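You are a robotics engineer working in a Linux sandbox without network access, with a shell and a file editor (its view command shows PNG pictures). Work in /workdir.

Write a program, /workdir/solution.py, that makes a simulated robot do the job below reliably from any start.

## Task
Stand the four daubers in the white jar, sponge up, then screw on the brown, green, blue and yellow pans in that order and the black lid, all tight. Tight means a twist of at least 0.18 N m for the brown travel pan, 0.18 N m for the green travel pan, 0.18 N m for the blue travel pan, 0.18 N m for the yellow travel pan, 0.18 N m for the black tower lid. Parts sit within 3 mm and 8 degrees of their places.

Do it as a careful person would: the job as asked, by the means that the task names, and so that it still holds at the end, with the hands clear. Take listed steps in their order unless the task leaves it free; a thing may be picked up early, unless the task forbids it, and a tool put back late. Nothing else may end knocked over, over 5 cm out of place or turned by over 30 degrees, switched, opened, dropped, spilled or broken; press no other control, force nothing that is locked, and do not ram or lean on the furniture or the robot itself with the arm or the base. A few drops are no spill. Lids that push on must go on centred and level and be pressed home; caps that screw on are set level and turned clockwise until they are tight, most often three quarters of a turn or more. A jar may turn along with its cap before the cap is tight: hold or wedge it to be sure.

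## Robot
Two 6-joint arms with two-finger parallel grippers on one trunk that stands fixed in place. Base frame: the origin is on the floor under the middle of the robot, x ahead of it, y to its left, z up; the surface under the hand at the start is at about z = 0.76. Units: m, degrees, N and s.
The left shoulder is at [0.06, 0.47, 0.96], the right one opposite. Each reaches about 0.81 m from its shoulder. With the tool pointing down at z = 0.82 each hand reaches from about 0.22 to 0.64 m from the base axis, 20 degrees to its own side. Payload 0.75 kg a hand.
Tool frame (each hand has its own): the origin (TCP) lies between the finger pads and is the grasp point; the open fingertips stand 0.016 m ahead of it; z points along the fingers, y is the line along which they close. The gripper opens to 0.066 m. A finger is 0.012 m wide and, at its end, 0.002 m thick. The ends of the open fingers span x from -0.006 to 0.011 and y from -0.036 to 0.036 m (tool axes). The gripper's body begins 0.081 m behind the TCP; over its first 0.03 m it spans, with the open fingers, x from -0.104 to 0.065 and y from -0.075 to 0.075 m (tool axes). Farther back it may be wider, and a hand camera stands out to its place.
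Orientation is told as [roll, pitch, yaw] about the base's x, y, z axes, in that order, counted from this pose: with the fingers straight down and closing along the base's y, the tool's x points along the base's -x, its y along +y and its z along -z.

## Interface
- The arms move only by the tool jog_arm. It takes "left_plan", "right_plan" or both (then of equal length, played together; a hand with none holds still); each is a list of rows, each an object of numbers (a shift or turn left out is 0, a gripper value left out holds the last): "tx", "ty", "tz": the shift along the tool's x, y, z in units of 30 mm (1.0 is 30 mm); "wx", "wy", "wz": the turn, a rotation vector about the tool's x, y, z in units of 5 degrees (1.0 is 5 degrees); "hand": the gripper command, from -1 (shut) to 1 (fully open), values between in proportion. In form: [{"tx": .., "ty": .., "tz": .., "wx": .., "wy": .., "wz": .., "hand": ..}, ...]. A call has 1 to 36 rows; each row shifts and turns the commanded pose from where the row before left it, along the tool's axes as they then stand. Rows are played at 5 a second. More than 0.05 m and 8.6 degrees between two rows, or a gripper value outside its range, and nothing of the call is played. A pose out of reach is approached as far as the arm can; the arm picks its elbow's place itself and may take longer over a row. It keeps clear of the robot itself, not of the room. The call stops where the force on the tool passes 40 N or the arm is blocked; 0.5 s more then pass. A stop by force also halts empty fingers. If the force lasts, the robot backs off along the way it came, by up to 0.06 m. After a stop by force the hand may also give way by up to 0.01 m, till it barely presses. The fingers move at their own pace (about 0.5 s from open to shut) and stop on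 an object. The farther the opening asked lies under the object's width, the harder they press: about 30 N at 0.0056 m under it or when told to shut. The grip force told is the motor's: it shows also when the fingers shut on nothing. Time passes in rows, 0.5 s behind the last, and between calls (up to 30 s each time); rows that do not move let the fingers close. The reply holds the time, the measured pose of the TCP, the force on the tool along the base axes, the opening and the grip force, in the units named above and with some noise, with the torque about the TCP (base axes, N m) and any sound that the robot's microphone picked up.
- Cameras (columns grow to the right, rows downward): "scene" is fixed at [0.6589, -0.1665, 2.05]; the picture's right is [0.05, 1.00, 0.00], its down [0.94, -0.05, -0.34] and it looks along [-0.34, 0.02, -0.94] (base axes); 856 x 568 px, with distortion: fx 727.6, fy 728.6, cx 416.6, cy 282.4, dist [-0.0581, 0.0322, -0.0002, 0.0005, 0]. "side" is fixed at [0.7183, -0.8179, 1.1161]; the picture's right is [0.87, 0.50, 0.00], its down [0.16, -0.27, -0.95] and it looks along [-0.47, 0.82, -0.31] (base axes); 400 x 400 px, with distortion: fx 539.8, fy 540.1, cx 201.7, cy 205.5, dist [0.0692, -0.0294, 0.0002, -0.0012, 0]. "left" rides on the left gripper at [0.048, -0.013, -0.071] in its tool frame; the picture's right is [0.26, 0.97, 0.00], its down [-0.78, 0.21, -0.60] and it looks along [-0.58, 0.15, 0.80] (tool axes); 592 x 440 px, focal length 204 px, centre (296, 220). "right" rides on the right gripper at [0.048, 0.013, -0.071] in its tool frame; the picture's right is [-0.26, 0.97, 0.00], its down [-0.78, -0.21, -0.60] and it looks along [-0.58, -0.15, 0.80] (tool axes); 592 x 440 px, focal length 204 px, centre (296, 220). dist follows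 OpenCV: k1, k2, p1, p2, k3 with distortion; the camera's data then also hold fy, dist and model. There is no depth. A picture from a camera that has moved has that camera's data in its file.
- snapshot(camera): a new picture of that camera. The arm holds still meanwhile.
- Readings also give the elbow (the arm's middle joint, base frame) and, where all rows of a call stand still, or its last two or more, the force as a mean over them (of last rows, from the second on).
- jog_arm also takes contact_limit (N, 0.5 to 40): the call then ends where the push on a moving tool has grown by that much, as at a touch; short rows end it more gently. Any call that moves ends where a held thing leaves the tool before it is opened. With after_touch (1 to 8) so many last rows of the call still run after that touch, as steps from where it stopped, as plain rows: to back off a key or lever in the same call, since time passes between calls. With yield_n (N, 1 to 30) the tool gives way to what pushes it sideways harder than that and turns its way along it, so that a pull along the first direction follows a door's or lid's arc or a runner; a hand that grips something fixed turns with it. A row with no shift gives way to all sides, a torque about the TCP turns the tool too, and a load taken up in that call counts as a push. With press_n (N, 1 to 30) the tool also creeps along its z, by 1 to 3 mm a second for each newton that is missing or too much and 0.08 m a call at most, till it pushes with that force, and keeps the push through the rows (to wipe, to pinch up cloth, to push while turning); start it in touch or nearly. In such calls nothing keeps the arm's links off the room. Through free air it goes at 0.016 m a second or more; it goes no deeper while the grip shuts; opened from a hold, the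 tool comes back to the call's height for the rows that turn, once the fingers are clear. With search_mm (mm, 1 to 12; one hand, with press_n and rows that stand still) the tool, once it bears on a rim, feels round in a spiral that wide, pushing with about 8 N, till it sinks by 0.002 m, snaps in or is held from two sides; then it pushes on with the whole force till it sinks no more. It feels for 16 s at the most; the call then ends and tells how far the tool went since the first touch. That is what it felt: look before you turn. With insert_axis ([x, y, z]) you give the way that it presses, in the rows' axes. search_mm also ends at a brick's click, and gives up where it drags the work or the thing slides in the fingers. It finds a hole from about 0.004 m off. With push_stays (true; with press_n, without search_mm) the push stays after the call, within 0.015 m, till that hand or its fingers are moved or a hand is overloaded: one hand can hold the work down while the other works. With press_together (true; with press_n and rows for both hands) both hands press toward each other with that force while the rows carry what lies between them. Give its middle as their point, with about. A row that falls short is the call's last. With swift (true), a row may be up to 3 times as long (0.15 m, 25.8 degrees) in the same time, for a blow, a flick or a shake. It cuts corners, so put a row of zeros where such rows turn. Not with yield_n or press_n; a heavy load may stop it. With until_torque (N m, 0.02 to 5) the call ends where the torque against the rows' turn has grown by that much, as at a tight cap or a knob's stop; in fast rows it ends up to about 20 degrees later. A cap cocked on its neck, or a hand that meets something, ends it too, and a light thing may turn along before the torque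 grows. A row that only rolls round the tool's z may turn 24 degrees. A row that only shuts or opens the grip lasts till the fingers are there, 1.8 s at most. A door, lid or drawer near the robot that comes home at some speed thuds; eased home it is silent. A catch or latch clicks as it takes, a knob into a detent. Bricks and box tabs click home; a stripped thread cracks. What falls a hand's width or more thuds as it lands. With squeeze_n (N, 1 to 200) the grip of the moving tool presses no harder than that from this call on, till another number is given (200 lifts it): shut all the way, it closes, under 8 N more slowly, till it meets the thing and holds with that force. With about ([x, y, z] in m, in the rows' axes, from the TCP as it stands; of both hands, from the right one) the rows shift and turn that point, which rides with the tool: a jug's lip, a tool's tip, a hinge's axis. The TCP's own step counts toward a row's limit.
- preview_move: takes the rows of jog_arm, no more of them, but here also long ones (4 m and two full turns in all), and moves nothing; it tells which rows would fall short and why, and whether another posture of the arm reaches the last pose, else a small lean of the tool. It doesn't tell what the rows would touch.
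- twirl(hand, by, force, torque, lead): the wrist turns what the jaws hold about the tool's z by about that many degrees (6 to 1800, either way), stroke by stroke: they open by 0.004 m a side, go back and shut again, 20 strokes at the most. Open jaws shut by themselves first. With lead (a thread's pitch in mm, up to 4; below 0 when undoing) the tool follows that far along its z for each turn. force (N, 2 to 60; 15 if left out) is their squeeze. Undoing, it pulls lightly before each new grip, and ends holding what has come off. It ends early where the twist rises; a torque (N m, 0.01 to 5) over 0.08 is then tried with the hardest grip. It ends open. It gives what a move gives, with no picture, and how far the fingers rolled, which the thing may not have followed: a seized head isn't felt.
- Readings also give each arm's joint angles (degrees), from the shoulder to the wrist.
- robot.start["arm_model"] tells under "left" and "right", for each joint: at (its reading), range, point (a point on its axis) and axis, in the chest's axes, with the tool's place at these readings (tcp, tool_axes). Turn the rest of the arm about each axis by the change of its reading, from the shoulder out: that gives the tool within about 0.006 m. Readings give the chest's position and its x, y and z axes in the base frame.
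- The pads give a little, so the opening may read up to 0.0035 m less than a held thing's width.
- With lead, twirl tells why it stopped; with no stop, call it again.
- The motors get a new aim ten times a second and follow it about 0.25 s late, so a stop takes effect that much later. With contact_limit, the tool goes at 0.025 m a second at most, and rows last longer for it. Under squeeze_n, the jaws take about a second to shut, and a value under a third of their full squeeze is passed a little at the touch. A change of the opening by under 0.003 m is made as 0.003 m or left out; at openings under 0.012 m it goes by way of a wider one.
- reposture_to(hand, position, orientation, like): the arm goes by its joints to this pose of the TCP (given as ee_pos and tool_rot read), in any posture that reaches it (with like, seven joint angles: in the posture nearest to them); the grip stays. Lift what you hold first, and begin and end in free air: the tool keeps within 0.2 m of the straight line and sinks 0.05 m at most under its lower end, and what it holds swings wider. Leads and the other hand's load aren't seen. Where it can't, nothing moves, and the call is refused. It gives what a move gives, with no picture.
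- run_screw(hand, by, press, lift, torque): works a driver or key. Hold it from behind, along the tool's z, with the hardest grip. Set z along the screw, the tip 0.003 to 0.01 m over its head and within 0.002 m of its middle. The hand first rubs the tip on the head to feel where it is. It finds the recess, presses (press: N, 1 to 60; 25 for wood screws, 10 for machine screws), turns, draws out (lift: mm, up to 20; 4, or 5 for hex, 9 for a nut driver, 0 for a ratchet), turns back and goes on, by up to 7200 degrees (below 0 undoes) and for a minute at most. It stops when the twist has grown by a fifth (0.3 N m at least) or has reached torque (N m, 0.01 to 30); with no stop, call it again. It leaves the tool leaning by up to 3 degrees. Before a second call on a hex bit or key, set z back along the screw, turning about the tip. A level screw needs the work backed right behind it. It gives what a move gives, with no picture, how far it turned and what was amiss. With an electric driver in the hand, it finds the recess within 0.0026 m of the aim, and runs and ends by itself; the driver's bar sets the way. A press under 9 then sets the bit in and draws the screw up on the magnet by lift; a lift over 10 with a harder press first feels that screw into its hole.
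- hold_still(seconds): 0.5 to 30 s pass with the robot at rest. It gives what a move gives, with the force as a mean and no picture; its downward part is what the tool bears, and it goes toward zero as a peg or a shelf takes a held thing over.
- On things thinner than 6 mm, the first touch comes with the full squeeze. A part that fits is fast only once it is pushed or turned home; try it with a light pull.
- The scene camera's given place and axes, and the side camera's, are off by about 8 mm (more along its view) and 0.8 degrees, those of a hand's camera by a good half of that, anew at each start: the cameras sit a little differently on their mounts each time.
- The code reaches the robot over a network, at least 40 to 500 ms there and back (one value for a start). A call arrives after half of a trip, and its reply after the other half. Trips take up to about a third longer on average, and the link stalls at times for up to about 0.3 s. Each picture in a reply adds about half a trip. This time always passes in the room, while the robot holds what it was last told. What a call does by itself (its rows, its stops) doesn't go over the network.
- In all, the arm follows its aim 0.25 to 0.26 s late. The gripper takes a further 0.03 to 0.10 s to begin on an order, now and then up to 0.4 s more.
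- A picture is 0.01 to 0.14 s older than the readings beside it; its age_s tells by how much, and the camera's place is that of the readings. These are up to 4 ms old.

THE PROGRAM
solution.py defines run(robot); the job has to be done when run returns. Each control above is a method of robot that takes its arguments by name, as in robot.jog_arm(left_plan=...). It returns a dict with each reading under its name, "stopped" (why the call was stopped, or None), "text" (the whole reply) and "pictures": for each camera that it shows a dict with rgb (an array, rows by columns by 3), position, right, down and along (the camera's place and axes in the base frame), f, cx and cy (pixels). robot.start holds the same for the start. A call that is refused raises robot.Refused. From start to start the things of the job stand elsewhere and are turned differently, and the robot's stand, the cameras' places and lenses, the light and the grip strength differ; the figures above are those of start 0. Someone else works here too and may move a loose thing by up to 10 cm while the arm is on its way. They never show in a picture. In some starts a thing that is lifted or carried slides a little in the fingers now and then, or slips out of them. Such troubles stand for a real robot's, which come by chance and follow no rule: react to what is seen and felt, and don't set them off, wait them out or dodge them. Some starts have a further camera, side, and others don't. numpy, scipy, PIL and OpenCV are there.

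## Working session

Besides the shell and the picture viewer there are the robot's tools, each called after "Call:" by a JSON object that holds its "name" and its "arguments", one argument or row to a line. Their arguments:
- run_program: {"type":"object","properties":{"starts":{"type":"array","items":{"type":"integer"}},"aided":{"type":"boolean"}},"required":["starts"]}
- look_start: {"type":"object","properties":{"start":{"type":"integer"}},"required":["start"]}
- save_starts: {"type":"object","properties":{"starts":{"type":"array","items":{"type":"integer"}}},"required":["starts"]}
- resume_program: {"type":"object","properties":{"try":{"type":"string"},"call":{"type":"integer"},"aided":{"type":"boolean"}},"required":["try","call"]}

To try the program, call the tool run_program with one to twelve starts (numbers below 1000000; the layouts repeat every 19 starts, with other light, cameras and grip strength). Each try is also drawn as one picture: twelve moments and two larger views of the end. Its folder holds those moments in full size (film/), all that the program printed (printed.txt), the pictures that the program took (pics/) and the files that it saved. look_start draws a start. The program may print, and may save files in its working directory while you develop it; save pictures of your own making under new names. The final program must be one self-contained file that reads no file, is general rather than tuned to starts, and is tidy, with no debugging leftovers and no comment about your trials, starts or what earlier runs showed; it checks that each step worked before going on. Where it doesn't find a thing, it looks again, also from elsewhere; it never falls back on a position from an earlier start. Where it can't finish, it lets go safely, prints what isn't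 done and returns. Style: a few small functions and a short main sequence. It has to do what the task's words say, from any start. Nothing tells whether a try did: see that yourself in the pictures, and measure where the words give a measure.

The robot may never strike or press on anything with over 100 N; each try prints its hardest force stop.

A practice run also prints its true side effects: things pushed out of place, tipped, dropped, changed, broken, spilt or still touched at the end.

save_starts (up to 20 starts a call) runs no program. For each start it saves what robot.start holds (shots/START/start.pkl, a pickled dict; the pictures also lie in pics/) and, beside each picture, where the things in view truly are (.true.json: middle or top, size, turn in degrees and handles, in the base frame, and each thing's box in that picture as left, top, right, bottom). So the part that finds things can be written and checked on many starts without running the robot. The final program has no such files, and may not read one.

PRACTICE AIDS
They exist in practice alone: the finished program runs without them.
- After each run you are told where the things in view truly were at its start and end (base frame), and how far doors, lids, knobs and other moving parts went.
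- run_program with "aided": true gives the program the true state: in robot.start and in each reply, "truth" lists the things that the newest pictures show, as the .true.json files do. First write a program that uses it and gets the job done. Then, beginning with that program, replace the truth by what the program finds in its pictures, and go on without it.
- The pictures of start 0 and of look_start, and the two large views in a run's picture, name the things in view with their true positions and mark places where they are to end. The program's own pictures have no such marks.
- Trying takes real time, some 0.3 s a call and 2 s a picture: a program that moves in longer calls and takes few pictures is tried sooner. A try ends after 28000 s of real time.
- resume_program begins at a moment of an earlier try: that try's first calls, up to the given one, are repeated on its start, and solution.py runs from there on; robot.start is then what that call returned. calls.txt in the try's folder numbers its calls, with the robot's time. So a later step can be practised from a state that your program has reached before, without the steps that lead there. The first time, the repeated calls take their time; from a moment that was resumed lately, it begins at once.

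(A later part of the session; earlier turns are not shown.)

View /tmp/a.png

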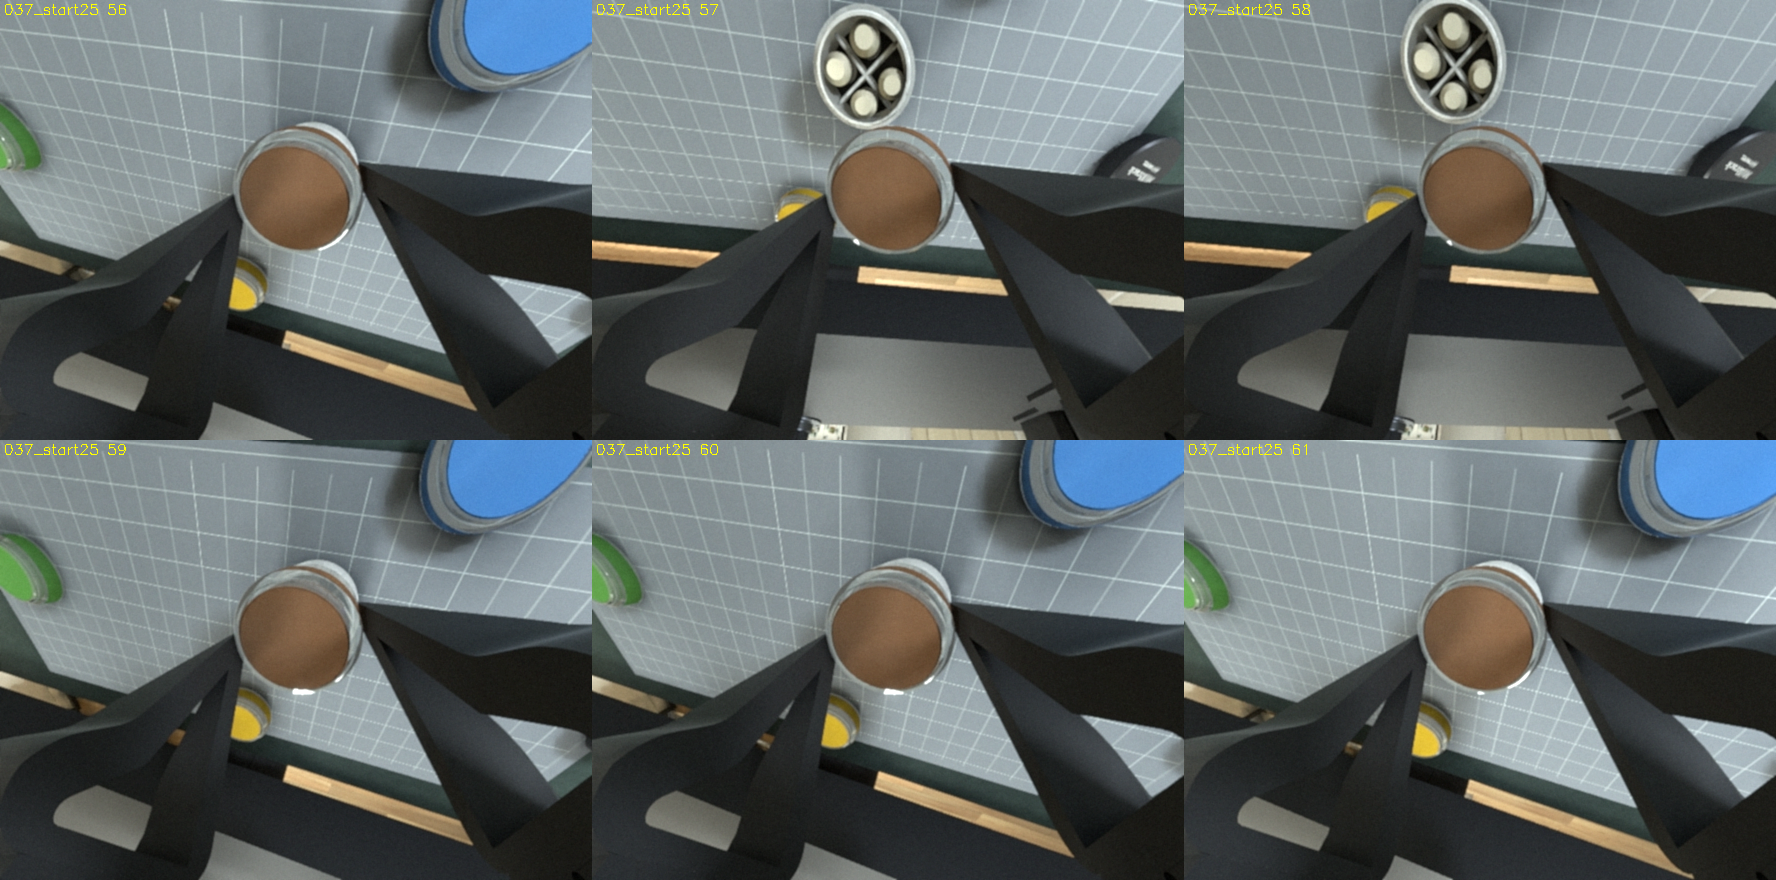

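```bash
cd /workdir/dev && wc -l p*.py && cat head.txt && cat p6_handle.py
```

```text
  304 p1_geom.py
  287 p2_arm.py
  138 p3_parts.py
  121 p4_find.py
  127 p5_plan.py
  331 p6_handle.py
  299 p7_job.py
 1607 total
"""Stand four daubers in a jar, then screw four pans and a lid onto it, all tight.

The right hand builds. The left hand holds the jar while a cap is tightened, and hands over what lies out of the
right one's reach. The grid on the board tells where each camera truly is.
"""
import collections
import copy
import itertools

from p5_plan import *

# ---------------------------------------------------------------- getting ready, and looking over the table

CAPS = ["brown", "green", "blue", "yellow", "lid"]
FIRST_LEVEL, TIER = 0.0292, 0.014
LEANS = (0, 12, 24, 36)
Move = collections.namedtuple("Move", "arm part grip azimuth goal tool")


class Job:
    """The arms, what is done so far, and where the parts were last seen."""

    def __init__(self, robot):
        self.robot, self.left, self.right = robot, Arm(robot, "left"), Arm(robot, "right")
        self.scene_pose, self.tower, self.loose = None, None, []
        self.daubers_in, self.caps_tight, self.retries = 0, 0, 0

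    def others(self, part=None):
        return [other for other in self.loose + [self.tower] if other is not None and other is not part]

    def replace(self, old, new):
        if old is self.tower:
            self.tower = new
        else:
            self.loose = [part for part in self.loose if part is not old] + ([new] if new else [])
        return new


def cap_level(index):
    return FIRST_LEVEL + index * TIER


def park(arm, parts):
    """Take the arm out of the scene camera's view, and open its hand."""
    goal = arm.base @ pointing([0.24, arm.sign * 0.44, 1.03], 0)
    if norm((goal - arm.pose)[:3, 3]) > 0.05:
        if arm.pose[2, 3] < 0.12:
            arm.move(raised(arm.pose, min(0.03, 0.12 - arm.pose[2, 3])))
        travel(arm, goal, parts, 0.03)
    if arm.opening < 0.06:
        arm.grip(0.066)


def scene_view(job):
    for arm in (job.right, job.left):
        park(arm, job.others())
    view = View(job.robot.snapshot(camera="scene")["pictures"]["scene"])
    if job.scene_pose is not None:
        view.pose = job.scene_pose
    return view


def calibrate(arm):
    """Find the hand camera's mount and the arm's errors from looks at the board."""
    taken = []
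    for x, y, z, azimuth in [(-0.06, 0.17, 0.15, 30), (-0.03, 0.19, 0.12, 75), (-0.05, 0.2, 0.12, 10),
                             (-0.06, 0.12, 0.13, 50), (0, 0.21, 0.17, 100), (-0.07, 0.16, 0.19, 0)]:
        goal = pointing([x, arm.sign * y, z], -arm.sign * azimuth)
        if arm.posture(goal) is None:
            continue
        arm.move(goal)
        taken.append((arm.snapshot(), arm.angles))
        mount = fit_mount([view for view, _ in taken], arm.side, arm.opening) if len(taken) > 2 else None
        if mount is None:
            continue
        arm.mount, now = mount, arm.angles
        for view, arm.angles in taken:
            arm.place_view(view)
            if fit_board(view):
                arm.learn(view)
        arm.angles = now
        say("calibrated", arm.side, len(taken), len(arm.looks), (mount - MOUNTS[arm.side])[:3, 3] * 1000, np.degrees(arm.errors[:9]), arm.errors[9:] * 1000)  #dbg
        if len(arm.looks) > 1:
            return
    raise Trouble("the %s hand's camera could not be calibrated" % arm.side)


def get_ready(job):
    view = scene_view(job)
    board = find_board(view)
    if board is None:
        raise Trouble("the board was not found")
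    for arm in (job.left, job.right):
        if len(arm.looks) < 2:
            arm.base = inverse(board)
            calibrate(arm)
            park(arm, [])
    job.scene_pose = view.pose


def sweep(job):
    """Views of the board and its surroundings from the hands."""
    for arm in (job.right, job.left):
        for x, y in ((-0.1, 0.24), (0.03, 0.24), (0.03, 0.08), (-0.1, 0.08)):
            goal = pointing([x, arm.sign * y, 0.18], 0)
            if arm.posture(goal) is not None:
                travel(arm, goal, job.others())
                yield arm.look()
        park(arm, job.others())


def pick_out(wanted, views):
    """The wanted parts, each given by its kind and level, as far as the views show them."""
    found, missing = [], collections.Counter(wanted)
    for view in views:
        for kind, level in +missing:
            for part in find_parts(kind, view, level):
                if missing[kind, level] and all(
                        norm((part.top - other.top)[:2]) > max(radius(other.kind), 0.012) for other in found):
                    found.append(part)
                    missing[kind, level] -= 1
        if not +missing:
            break
    return found


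def survey(job, closely):
    """Find the tower and the loose parts. If the tower's tight top is hidden, the next cap is on it already."""
    caps = [(kind, 0.0) for kind in CAPS[job.caps_tight:]]
    top = (CAPS[job.caps_tight - 1], cap_level(job.caps_tight - 1)) if job.caps_tight else ("jar", 0.0)
    scene = [scene_view(job)]
    views = itertools.chain(sweep(job), scene) if closely else itertools.chain(scene, sweep(job))
    found = pick_out(caps + [top] + [("dauber", 0.0)] * (4 - job.daubers_in), views)
    job.loose = [part for part in found if part.kind != top[0]]
    towers = [part for part in found if part.kind == top[0]]
    if not towers and caps and job.daubers_in == 4:
        job.loose = [part for part in found if part.kind != caps[0][0]]
        towers = pick_out([(caps[0][0], cap_level(job.caps_tight))], scene)
    say("survey", *["%s%s%s" % (p.kind[:3], (p.foot[:2] * 1000).round().astype(int), "t%d" % p.tilt if p.tilt > 3 else "") for p in towers + job.loose])  #dbg
    for arm in (job.right, job.left):
        park(arm, job.others())
    if not towers:
        raise Trouble("the jar was not found")
    job.tower = towers[0]


# ---------------------------------------------------------------- taking parts and putting them down

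def seen_again(view, part):
    """The part as this view shows it, near where it was."""
    near = [other for other in find_parts(part.kind, view, part.level)
            if norm((other.top - part.top)[:2]) < (0.025 if part.kind == "dauber" else 0.12)]
    seen = near[0] if near else still_there(view, part)
    if seen is None:
        raise Trouble("the %s is not where it was" % part.kind)
    say("   seen", part.kind, sh(seen.pose), "moved", (seen.pose - part.pose)[:3, 3] * 1000)  #dbg
    return seen


def sits_well(arm, view):
    """Whether the load is still where it was gripped; if so, its place in the fingers is measured anew."""
    load, expected = arm.load, arm.pose @ arm.load.pose
    if load.kind == "dauber":
        pose, quality = fit_part("sponge", view, expected, HELD, (8, 5, 3, 2))
    else:
        pose, quality = fit_part(load.kind, view, fit_part(load.kind, view, expected, SLID, (8, 5, 3))[0], HELD)
    say("   load", arm.robot.pics, sh(inverse(arm.pose) @ pose), "was", sh(load.pose), "q %.2f" % quality)  #dbg
    if quality < (0.3 if load.kind == "lid" else 0.5) or norm((pose - expected)[:3, 3]) > 0.004:
        return False
    arm.load = load.at(inverse(arm.pose) @ pose)
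    return True


def look_with_load(arm):
    view = arm.look()
    if not sits_well(arm, view):
        raise Trouble("the %s has slipped in the fingers" % arm.load.kind)
    return view


def holds(arm, kind):
    return abs(arm.opening - 2 * radius(kind) + 0.0015) < 0.003


def take(job, arm, part, grip, azimuth):
    """Look at the part from above the grip and lift it. If it lies otherwise or is gripped badly, it stays."""
    if abs(arm.opening - grip.opening) > 0.003:
        arm.grip(grip.opening)
    tool = grip_pose(part.pose, grip, azimuth)
    try:
        travel(arm, raised(tool, HOVER), job.others())
        seen = job.replace(part, seen_again(arm.look(), part))
        if norm((seen.pose - part.pose)[:3, 3]) > 0.007 or seen.pose[:3, 2] @ part.pose[:3, 2] < 0.995:
            return seen
        tool = grip_pose(seen.pose, grip, azimuth)
        arm.move(raised(tool, height(seen.kind) + 0.012 - grip.along), 0.0012)
        arm.move(raised(tool, 0.006), 0.005, 0.012)
        arm.move(tool, 0.001, 0.012)
    except Trouble:
        arm.failed_grips.append(tool)
        raise
    arm.grip(0, squeeze_n=15 if seen.kind == "dauber" else 200)
    say("   grip", arm.opening, arm.reply[arm.side + "_gripper_force"], arm.miss(tool) * 1000)  #dbg
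    if not holds(arm, seen.kind) or abs(arm.miss(tool)[2]) > 0.0028:
        arm.grip(grip.opening, squeeze_n=200)
        arm.move(raised(arm.pose, 0.03), 0.008, 0.012)
        say("   bad grip")  #dbg
        return seen
    in_hand = inverse(arm.pose) @ seen.pose
    in_hand[1, 3] -= carry(in_hand, UP * grip.along)[1]
    arm.load, arm.release = seen.at(in_hand), grip.opening
    job.replace(seen, None)
    arm.move(raised(arm.pose, 0.02), 0.008, 0.012)
    return seen


def tool_for(arm, pose, like):
    """The tool's pose, turned as little as may be from the given one, at which its load has this pose."""
    axis = like[:3, :3] @ arm.load.pose[:3, 2]
    rotation = turn(np.cross(axis, pose[:3, 2])) @ like[:3, :3]
    return frame(rotation, pose[:3, 3] - rotation @ arm.load.pose[:3, 3])


def let_go(arm):
    arm.grip(arm.release, squeeze_n=200)
    arm.load = None
    arm.move(raised(arm.pose, 0.03), 0.008, 0.012)


def put_down(job, arm, goal, like, depth=0.001):
    """Set the load down with the goal's pose, or up to so much deeper, the tool being about as given."""
    travel(arm, raised(like, 0.03), job.others(), 0.004)
    sits_well(arm, arm.look())
    lower(arm, raised(tool_for(arm, goal.pose, like), -depth))
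    let_go(arm)
    if job.tower is None:
        job.tower = goal
    else:
        job.loose.append(goal)


def free_spots(job, part, cost):
    """The spots on the board with room for the part and a finite cost, the cheapest and roomiest first."""
    spots = at_height(lattice(np.arange(-0.075, 0.076, 0.015), np.arange(-0.225, 0.226, 0.015)), 0)
    gaps = np.array([gap_to(spot[None], job.others(part)) for spot in spots]) - radius(part.kind)
    costs = np.array([cost(spot) + 0.2 * norm(spot - part.foot) for spot in spots]) - 2 * np.minimum(gaps, 0.045)
    return [spots[i] for i in np.argsort(costs) if gaps[i] > 0.012 and np.isfinite(costs[i])]


def builder_cost(job, spot):
    """How awkward a spot is for the right hand to work at from straight above."""
    away, ahead = norm((spot - job.right.shoulder)[:2]), carry(inverse(job.right.base), spot)[0]
    return np.inf if away > 0.57 or ahead < 0.27 else 3 * (max(away - 0.49, 0) + max(0.31 - ahead, 0))


def upright_grip(job, part, others):
    """The azimuth at which the right hand can take the part along its axis, or None."""
    return None if part.tilt > 45 else best_azimuth(job.right, part, grip_for(part), others, 0.045)


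def can_go_on(job, part, others, halfway):
    """Whether the right hand can take the part along its axis, stand it up if it lies, or fetch it from halfway."""
    if part.tilt < 45 and not halfway:
        return upright_grip(job, part, others) is not None
    leans = (45, -45) if part.tilt > 45 else LEANS
    return any(best_azimuth(job.right, part, grip_for(part, lean), others, 0.06) is not None for lean in leans)


def plan_move(job, part, cost, halfway=False):
    """A way to bring the part to a free spot, or None. A lying part is stood up, or else laid down elsewhere."""
    others, spots = job.others(part), free_spots(job, part, cost)
    groups = [(45, -45), (90, -90)] if part.tilt > 45 else [LEANS]
    for leans, spare in itertools.product(groups, (0.075, 0.025)):
        for lean, arm in itertools.product(leans, (job.left,) if halfway else (job.right, job.left)):
            grip, flat = grip_for(part, lean), abs(lean) == 90
            azimuth = best_azimuth(arm, part, grip, others, spare)
            rests = [lying(degrees) for degrees in range(0, 360, 45)] if flat else [np.eye(3)]
            for spot, rest in itertools.product(spots, rests) if azimuth is not None else ():
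                goal = part.at(frame(rest, spot + UP * (radius(part.kind) if flat else part.level)))
                there = best_azimuth(arm, goal, grip, others, spare)
                if there is not None and can_go_on(job, goal, others, halfway):
                    return Move(arm, part, grip, azimuth, goal, grip_pose(goal.pose, grip, there))
    return None


def plan_room(job, part, cost):
    """A way to clear away a loose part that keeps this one from being moved, or None."""
    nearest = sorted(job.others(part), key=lambda other: norm(other.foot - part.foot))
    for count in (1, 2):
        for gone in itertools.combinations([other for other in nearest if other is not job.tower], count):
            cleared = copy.copy(job)
            for other in gone:
                cleared.replace(other, None)
            later = plan_move(cleared, part, cost)
            move = later and plan_move(job, gone[0], lambda spot: builder_cost(job, spot) if min(
                norm(spot - part.foot), norm(spot - later.goal.foot)) > 0.075 else np.inf)
            if move:
                return move
    return None


def plan_halfway(job, part):
    """A way for the left hand to bring the part nearer to the right one, or None."""
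    def away(spot):
        return norm(spot - job.right.shoulder)

    return plan_move(job, part, lambda spot: away(spot) if away(spot) < away(part.foot) - 0.03 else np.inf, True)


def move_part(job, part, cost):
    """Bring the part to a cheap spot, or move what is in the way, or bring it halfway; gives it as it is then."""
    move = plan_move(job, part, cost) or plan_room(job, part, cost) or plan_halfway(job, part)
    if move is None:
        job.left.failed_grips, job.right.failed_grips = [], []
        raise Trouble("there is no way to move the %s" % part.kind)
    say("move", move.part.kind, move.arm.side, move.grip, move.azimuth, "to", move.goal.foot * 1000)  #dbg
    park(job.left if move.arm is job.right else job.right, job.others())
    moved = take(job, move.arm, move.part, move.grip, move.azimuth)
    if move.arm.load:
        put_down(job, move.arm, move.goal, move.tool)
        moved = move.goal
    return moved if move.part is part else part


def fetch(job, kind):
    """Get a part of this kind into the right hand, held along its axis."""
    parts = [part for part in job.loose if part.kind == kind]
    if not parts:
        raise Trouble("no loose %s was found" % kind)
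    part = min(parts, key=lambda p: (upright_grip(job, p, job.others(p)) is None, norm(p.foot - job.tower.foot)))
    for _ in range(8):
        azimuth = upright_grip(job, part, job.others(part))
        if azimuth is None:
            part = move_part(job, part, lambda spot: builder_cost(job, spot))
        else:
            park(job.left, job.others())
            part = take(job, job.right, part, grip_for(part), azimuth)
            if job.right.load:
                return
    raise Trouble("the %s could not be taken" % kind)
```

```bash
cd /workdir/dev && cat p7_job.py
```

```text
from p6_handle import *

# ---------------------------------------------------------------- a place to build the tower

HOLD_HEIGHT, HOLD_LEVEL = 0.012, 0.092


def holder_azimuth(job, spot):
    return heading(job.left, spot) - 30


def holder_pose(job, place, back):
    """The left hand reaching from the side for the jar's axis at this place, or so far back from there."""
    return pointing(place, holder_azimuth(job, place), 85) @ upright([-ROLL_AXIS, 0, -0.007 - back])


def site_cost(job, spot, limit):
    """How awkward a spot is for the right hand to build at while the left one holds."""
    cost = builder_cost(job, spot)
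    if not np.isfinite(cost) or (np.abs(spot[:2]) > BOARD_HALF - 0.032).any():
        return np.inf
    spare = job.left.spare_reach(holder_pose(job, at_height(spot[:2], HOLD_LEVEL), 0))
    cost += 3 * max(0.09 - spare, 0)
    return cost if cost < limit else np.inf


def well_placed(job):
    tower = job.tower
    return np.isfinite(site_cost(job, tower.foot, 0.105)) and gap_to(tower.foot[None], job.loose) > radius("jar") + 0.008


def builder_azimuth(job):
    """The way that the right hand faces over the tower; after a trouble it tries another."""
    return heading(job.right, job.tower.foot) - 20 * (job.retries % 3)


def viewpoint(tower, azimuth):
    """The tool's pose at which its camera is straight above the tower."""
    return pointing(tower.top + yaw(azimuth)[:, 0] * 0.045 + UP * 0.062, azimuth)


def view_tower(job, azimuth):
    """Find the tower anew with the right hand's camera."""
    arm = job.right
    for _ in range(3):
        before = job.tower
        travel(arm, viewpoint(before, azimuth), job.others())
        view = look_with_load(arm) if arm.load else arm.look()
        job.tower = seen_again(view, before)
        if norm(job.tower.foot - before.foot) < 0.012:
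            return view
        if not well_placed(job):
            break
    raise Trouble("the jar has been moved")


# ---------------------------------------------------------------- the daubers

JAR_FLOOR, DIVIDER_TOP, SLOT_RADIUS = 0.0048, 0.0256, 0.0134


def empty_slots(job):
    """The directions from the jar's middle to its empty compartments."""
    view = view_tower(job, builder_azimuth(job))
    angle, clear = divider_angle(view, job.tower.pose)
    if clear < 0.1:
        raise Trouble("the jar's compartments cannot be made out")
    ways = [yaw(angle + 45 + 90 * i)[:, 0] for i in range(4)]
    patch = at_height(lattice(*[np.linspace(-0.003, 0.003, 5)] * 2), JAR_FLOOR + height("dauber"))
    rim = np.array([yaw(degrees)[:, 0] for degrees in range(0, 360, 10)]) * 0.0232 + UP * height("jar")

    def brightness(points):
        return np.median(view.sample(view.project(carry(job.tower.pose, points)))[:, 1])

    say("   slots", angle, "%.2f" % clear, [int(100 * brightness(patch + SLOT_RADIUS * way) / brightness(rim)) for way in ways])  #dbg
    empty = [way for way in ways if brightness(patch + SLOT_RADIUS * way) < 0.45 * brightness(rim)]
    job.daubers_in = 4 - len(empty)
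    return empty


def stand_dauber(job):
    arm = job.right
    if all(part.kind != "dauber" for part in job.loose) and not empty_slots(job):
        return
    fetch(job, "dauber")
    like = pointing(job.tower.foot, builder_azimuth(job))
    empty = empty_slots(job)
    if not empty:
        raise Trouble("the jar is full")
    way = min(empty, key=lambda way: way @ like[:3, 0])

    def tool(out, level):
        return tool_for(arm, upright(job.tower.foot + out * way + UP * level), like)

    for _ in range(4):
        arm.move(tool(SLOT_RADIUS - 0.002, 0.041), 0.0015, 0.012)
        look_with_load(arm)
        arm.move(tool(SLOT_RADIUS - 0.0015, 0.034), 0.0015, 0.012)
        arm.move(tool(SLOT_RADIUS + 0.001, DIVIDER_TOP + 0.005), 0.001, 0.012)
        lower(arm, tool(SLOT_RADIUS + 0.001, height("jar") + 0.001 - (arm.load.pose[2, 3] - 0.016)))
        say("   in", (carry(arm.pose, arm.load.foot) - job.tower.foot - SLOT_RADIUS * way) * 1000)  #dbg
        look_with_load(arm)
        if carry(arm.pose, arm.load.foot)[2] < DIVIDER_TOP - 0.0018:
            break
        arm.move(raised(arm.pose, 0.025), 0.004, 0.012)
        view_tower(job, builder_azimuth(job))
    else:
        raise Trouble("a dauber does not go into the jar")
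    arm.release = 0.021
    let_go(arm)
    if len(empty_slots(job)) >= len(empty):
        raise Trouble("a dauber is not in the jar")


# ---------------------------------------------------------------- the pans and the lid

PRESS, RUN_DOWN, TIGHT = 4, 270, 0.5


def twist(arm, degrees, **options):
    """Turn the load clockwise about its own axis; gives the torque that this takes at the end."""
    count = int(np.ceil(abs(degrees) / 7))
    arm.jog([{"wz": degrees / count / 5}] * count + [{}, {}], about=[*arm.load.pose[:2, 3].tolist(), 0], **options)
    return arm.reply["right_moment"][2]


def press_on(job, azimuth, aside):
    """Set the held cap level on the tower's neck, a little aside if asked, and press it lightly."""
    arm = job.right
    seat = upright(job.tower.foot + UP * cap_level(job.caps_tight) + aside)
    like = pointing(seat[:3, 3], azimuth)
    for rise, within in ((0.017, 0.002), (0.009, 0.0012)):
        arm.move(raised(tool_for(arm, seat, like), rise), within, 0.02)
        look_with_load(arm)
    arm.move(raised(tool_for(arm, seat, like), 0.008), 0.0008, 0.012)
    a = carry(arm.pose, arm.load.foot) - seat[:3, 3] + aside  #dbg
    arm.load = arm.load._replace(level=cap_level(job.caps_tight))
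    arm.follow(arm.route(raised(tool_for(arm, seat, like), 0.001), 0.003))
    b = carry(arm.pose, arm.load.foot) - job.tower.foot  #dbg
    arm.jog([{}] * 8, press_n=PRESS, push_stays=True)
    say("   SEAT", arm.load.kind, a * 1000, b * 1000, (carry(arm.pose, arm.load.foot) - job.tower.foot) * 1000, "az %.0f" % heading(arm, job.tower.foot))  #dbg


def is_down(arm):
    """Whether the held cap is low enough to be round the neck rather than on top of it."""
    look_with_load(arm)
    say("   gap %.1f" % (1000 * carry(arm.pose, arm.load.foot)[2]), sh(arm.pose @ arm.load.pose))  #dbg
    return abs(carry(arm.pose, arm.load.foot)[2]) < 0.003


def came_along(job, azimuth):
    """Lift the cap and look where the tower stood; tells whether the tower hangs on the cap."""
    arm = job.right
    arm.move(raised(arm.pose, 0.02), 0.004, 0.012)
    travel(arm, viewpoint(job.tower, azimuth), job.loose)
    view = look_with_load(arm)
    return not (find_parts(job.tower.kind, view, job.tower.level) or still_there(view, job.tower))


def set_cap(job):
    """Get the next cap onto the tower's thread and run it down; gives the tower's spot."""
    arm = job.right
    fetch(job, CAPS[job.caps_tight])
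    for attempt in range(5):
        azimuth = builder_azimuth(job) + 155
        view_tower(job, azimuth)
        press_on(job, azimuth, yaw(137 * attempt)[:, 0] * 0.0006 * (attempt > 1))
        caught = is_down(arm)
        if caught:
            twist(arm, RUN_DOWN, press_n=PRESS, push_stays=True)
        if caught and is_down(arm) or came_along(job, azimuth):
            spot, job.tower = job.tower.foot, None
            return spot
        arm.load = arm.load._replace(level=0.0)
    raise Trouble("the %s does not go onto the neck" % arm.load.kind)


def turn_against_holder(job):
    """With the jar in the left hand's grip, turn the top cap for one stroke; tells whether it became tight."""
    arm, holder = job.right, job.left
    holder.grip(0, squeeze_n=200)
    if not holds(holder, "jar"):
        raise Trouble("the left hand missed the jar")
    turned, stiff, torque = 0, 0, 0.0
    while torque < TIGHT and stiff < 22 and turned < 52:
        step = 5 if torque < 0.2 else 3 if torque < 0.3 else 1.25
        turned, torque = turned + step, twist(arm, step)
        stiff += step * (torque > 0.33)
        say(" %g:%.2f/%.2f" % (turned, torque, arm.reply["left_moment"][2]), end="")  #dbg
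    say("")  #dbg
    holder.grip(0.066)
    return (torque >= TIGHT or stiff >= 22) and holds(arm, arm.load.kind)


def tighten(job, spot):
    """Lift the tower by its top cap, have the left hand hold the jar, turn the cap tight and set the tower back."""
    arm, holder = job.right, job.left
    standing = arm.load.at(upright(spot + UP * arm.load.level))
    like = grip_pose(standing.pose, grip_for(standing), holder_azimuth(job, spot) + 40)
    travel(holder, holder_pose(job, spot + UP * HOLD_LEVEL, 0.13), job.others())
    holder.look()
    arm.move(raised(arm.pose, 0.02), 0.008, 0.012)
    tight = False
    try:
        for _ in range(13):
            arm.move(raised(tool_for(arm, standing.pose, like), HOLD_LEVEL - HOLD_HEIGHT), 0.003)
            look_with_load(arm)
            place = carry(arm.pose @ arm.load.pose, UP * (HOLD_HEIGHT - arm.load.level))
            if norm(holder.pose[:3, 3] - place) > 0.05:
                holder.move(holder_pose(job, place, 0.05), 0.003)
                holder.look()
            holder.move(holder_pose(job, place, 0), 0.002, 0.012)
            tight = turn_against_holder(job)
            if tight:
                break
    finally:
        if holder.opening < 0.06:
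            holder.grip(0.066)
        holder.move(holder.pose @ upright([0, 0, -0.12]))
    put_down(job, arm, standing, grip_pose(standing.pose, grip_for(standing), holder_azimuth(job, spot) + 20))
    if not tight:
        raise Trouble("the %s does not get tight" % standing.kind)
    view = view_tower(job, holder_azimuth(job, spot) + 20)
    pose, quality = fit_part(job.tower.kind, view, job.tower.pose, FREE)
    say("   tower", sh(pose), "level", job.tower.level * 1000, "q %.2f" % quality)  #dbg
    if abs(pose[2, 3] - job.tower.level) > 0.003 or job.tower.at(pose).tilt > 7:
        raise Trouble("the %s does not sit flush" % standing.kind)
    job.caps_tight += 1


def retake_cap(job):
    """Take the tower by a top cap that is on but not yet tight."""
    azimuth = upright_grip(job, job.tower, job.loose)
    if azimuth is None:
        raise Trouble("the tower cannot be gripped")
    tower = take(job, job.right, job.tower, grip_for(job.tower), azimuth)
    if not job.right.load:
        raise Trouble("the tower has been moved")
    return tower.foot


# ---------------------------------------------------------------- the job

def recover(job):
    """Put down what a hand still holds, and let go."""
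    for arm in (job.left, job.right):
        load = arm.load
        try:
            if load and holds(arm, load.kind):
                for spot in free_spots(job, load.at(arm.pose @ load.pose), lambda spot: 0):
                    goal = load.at(upright(spot + UP * load.level))
                    like = tool_for(arm, goal.pose, arm.pose)
                    if arm.posture(like) is not None and clearance(arm, like, arm.release, job.others()) > 0.003:
                        put_down(job, arm, goal, like, load.level + 0.002)
                        break
        except Trouble as trouble:
            print("While putting down:", trouble)
        if arm.load or arm.opening < 0.06:
            try:
                let_go(arm)
            except Trouble as trouble:
                print("While letting go:", trouble)


def next_step(job):
    if not well_placed(job):
        move_part(job, job.tower, lambda spot: site_cost(job, spot, 0.08))
    elif job.daubers_in < 4:
        stand_dauber(job)
    else:
        tighten(job, retake_cap(job) if job.tower.kind == CAPS[job.caps_tight] else set_cap(job))


def run(robot):
    from logrobot import Log; robot = Log(robot)  #dbg
    job, troubles = Job(robot), 0
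    import os; os.path.exists('/workdir/dev/hook.py') and exec(open('/workdir/dev/hook.py').read())  #dbg
    for _ in range(60):
        try:
            if job.scene_pose is None:
                get_ready(job)
            survey(job, closely=job.retries % 3 == 2)
            if job.caps_tight == len(CAPS):
                print("The daubers are in the jar, and the pans and the lid are on and tight.")
                say("DONE troubles", troubles, "calls", robot.n)  #dbg
                return
            say("== step", job.daubers_in, job.caps_tight, "call", robot.n, "pic", robot.pics)  #dbg
            next_step(job)
            job.retries = 0
        except Trouble as trouble:
            print("Trouble:", trouble)
            say("TROUBLE", trouble, "at call", robot.n, "pic", robot.pics)  #dbg
            recover(job)
            troubles, job.retries = troubles + 1, job.retries + 1
            if troubles > 15:
                break
            if troubles > 7 or job.retries > 3: break  #dbg
    print("Not done: %d daubers are not in the jar; not on and tight: %s."
          % (4 - job.daubers_in, ", ".join(CAPS[job.caps_tight:])))
```

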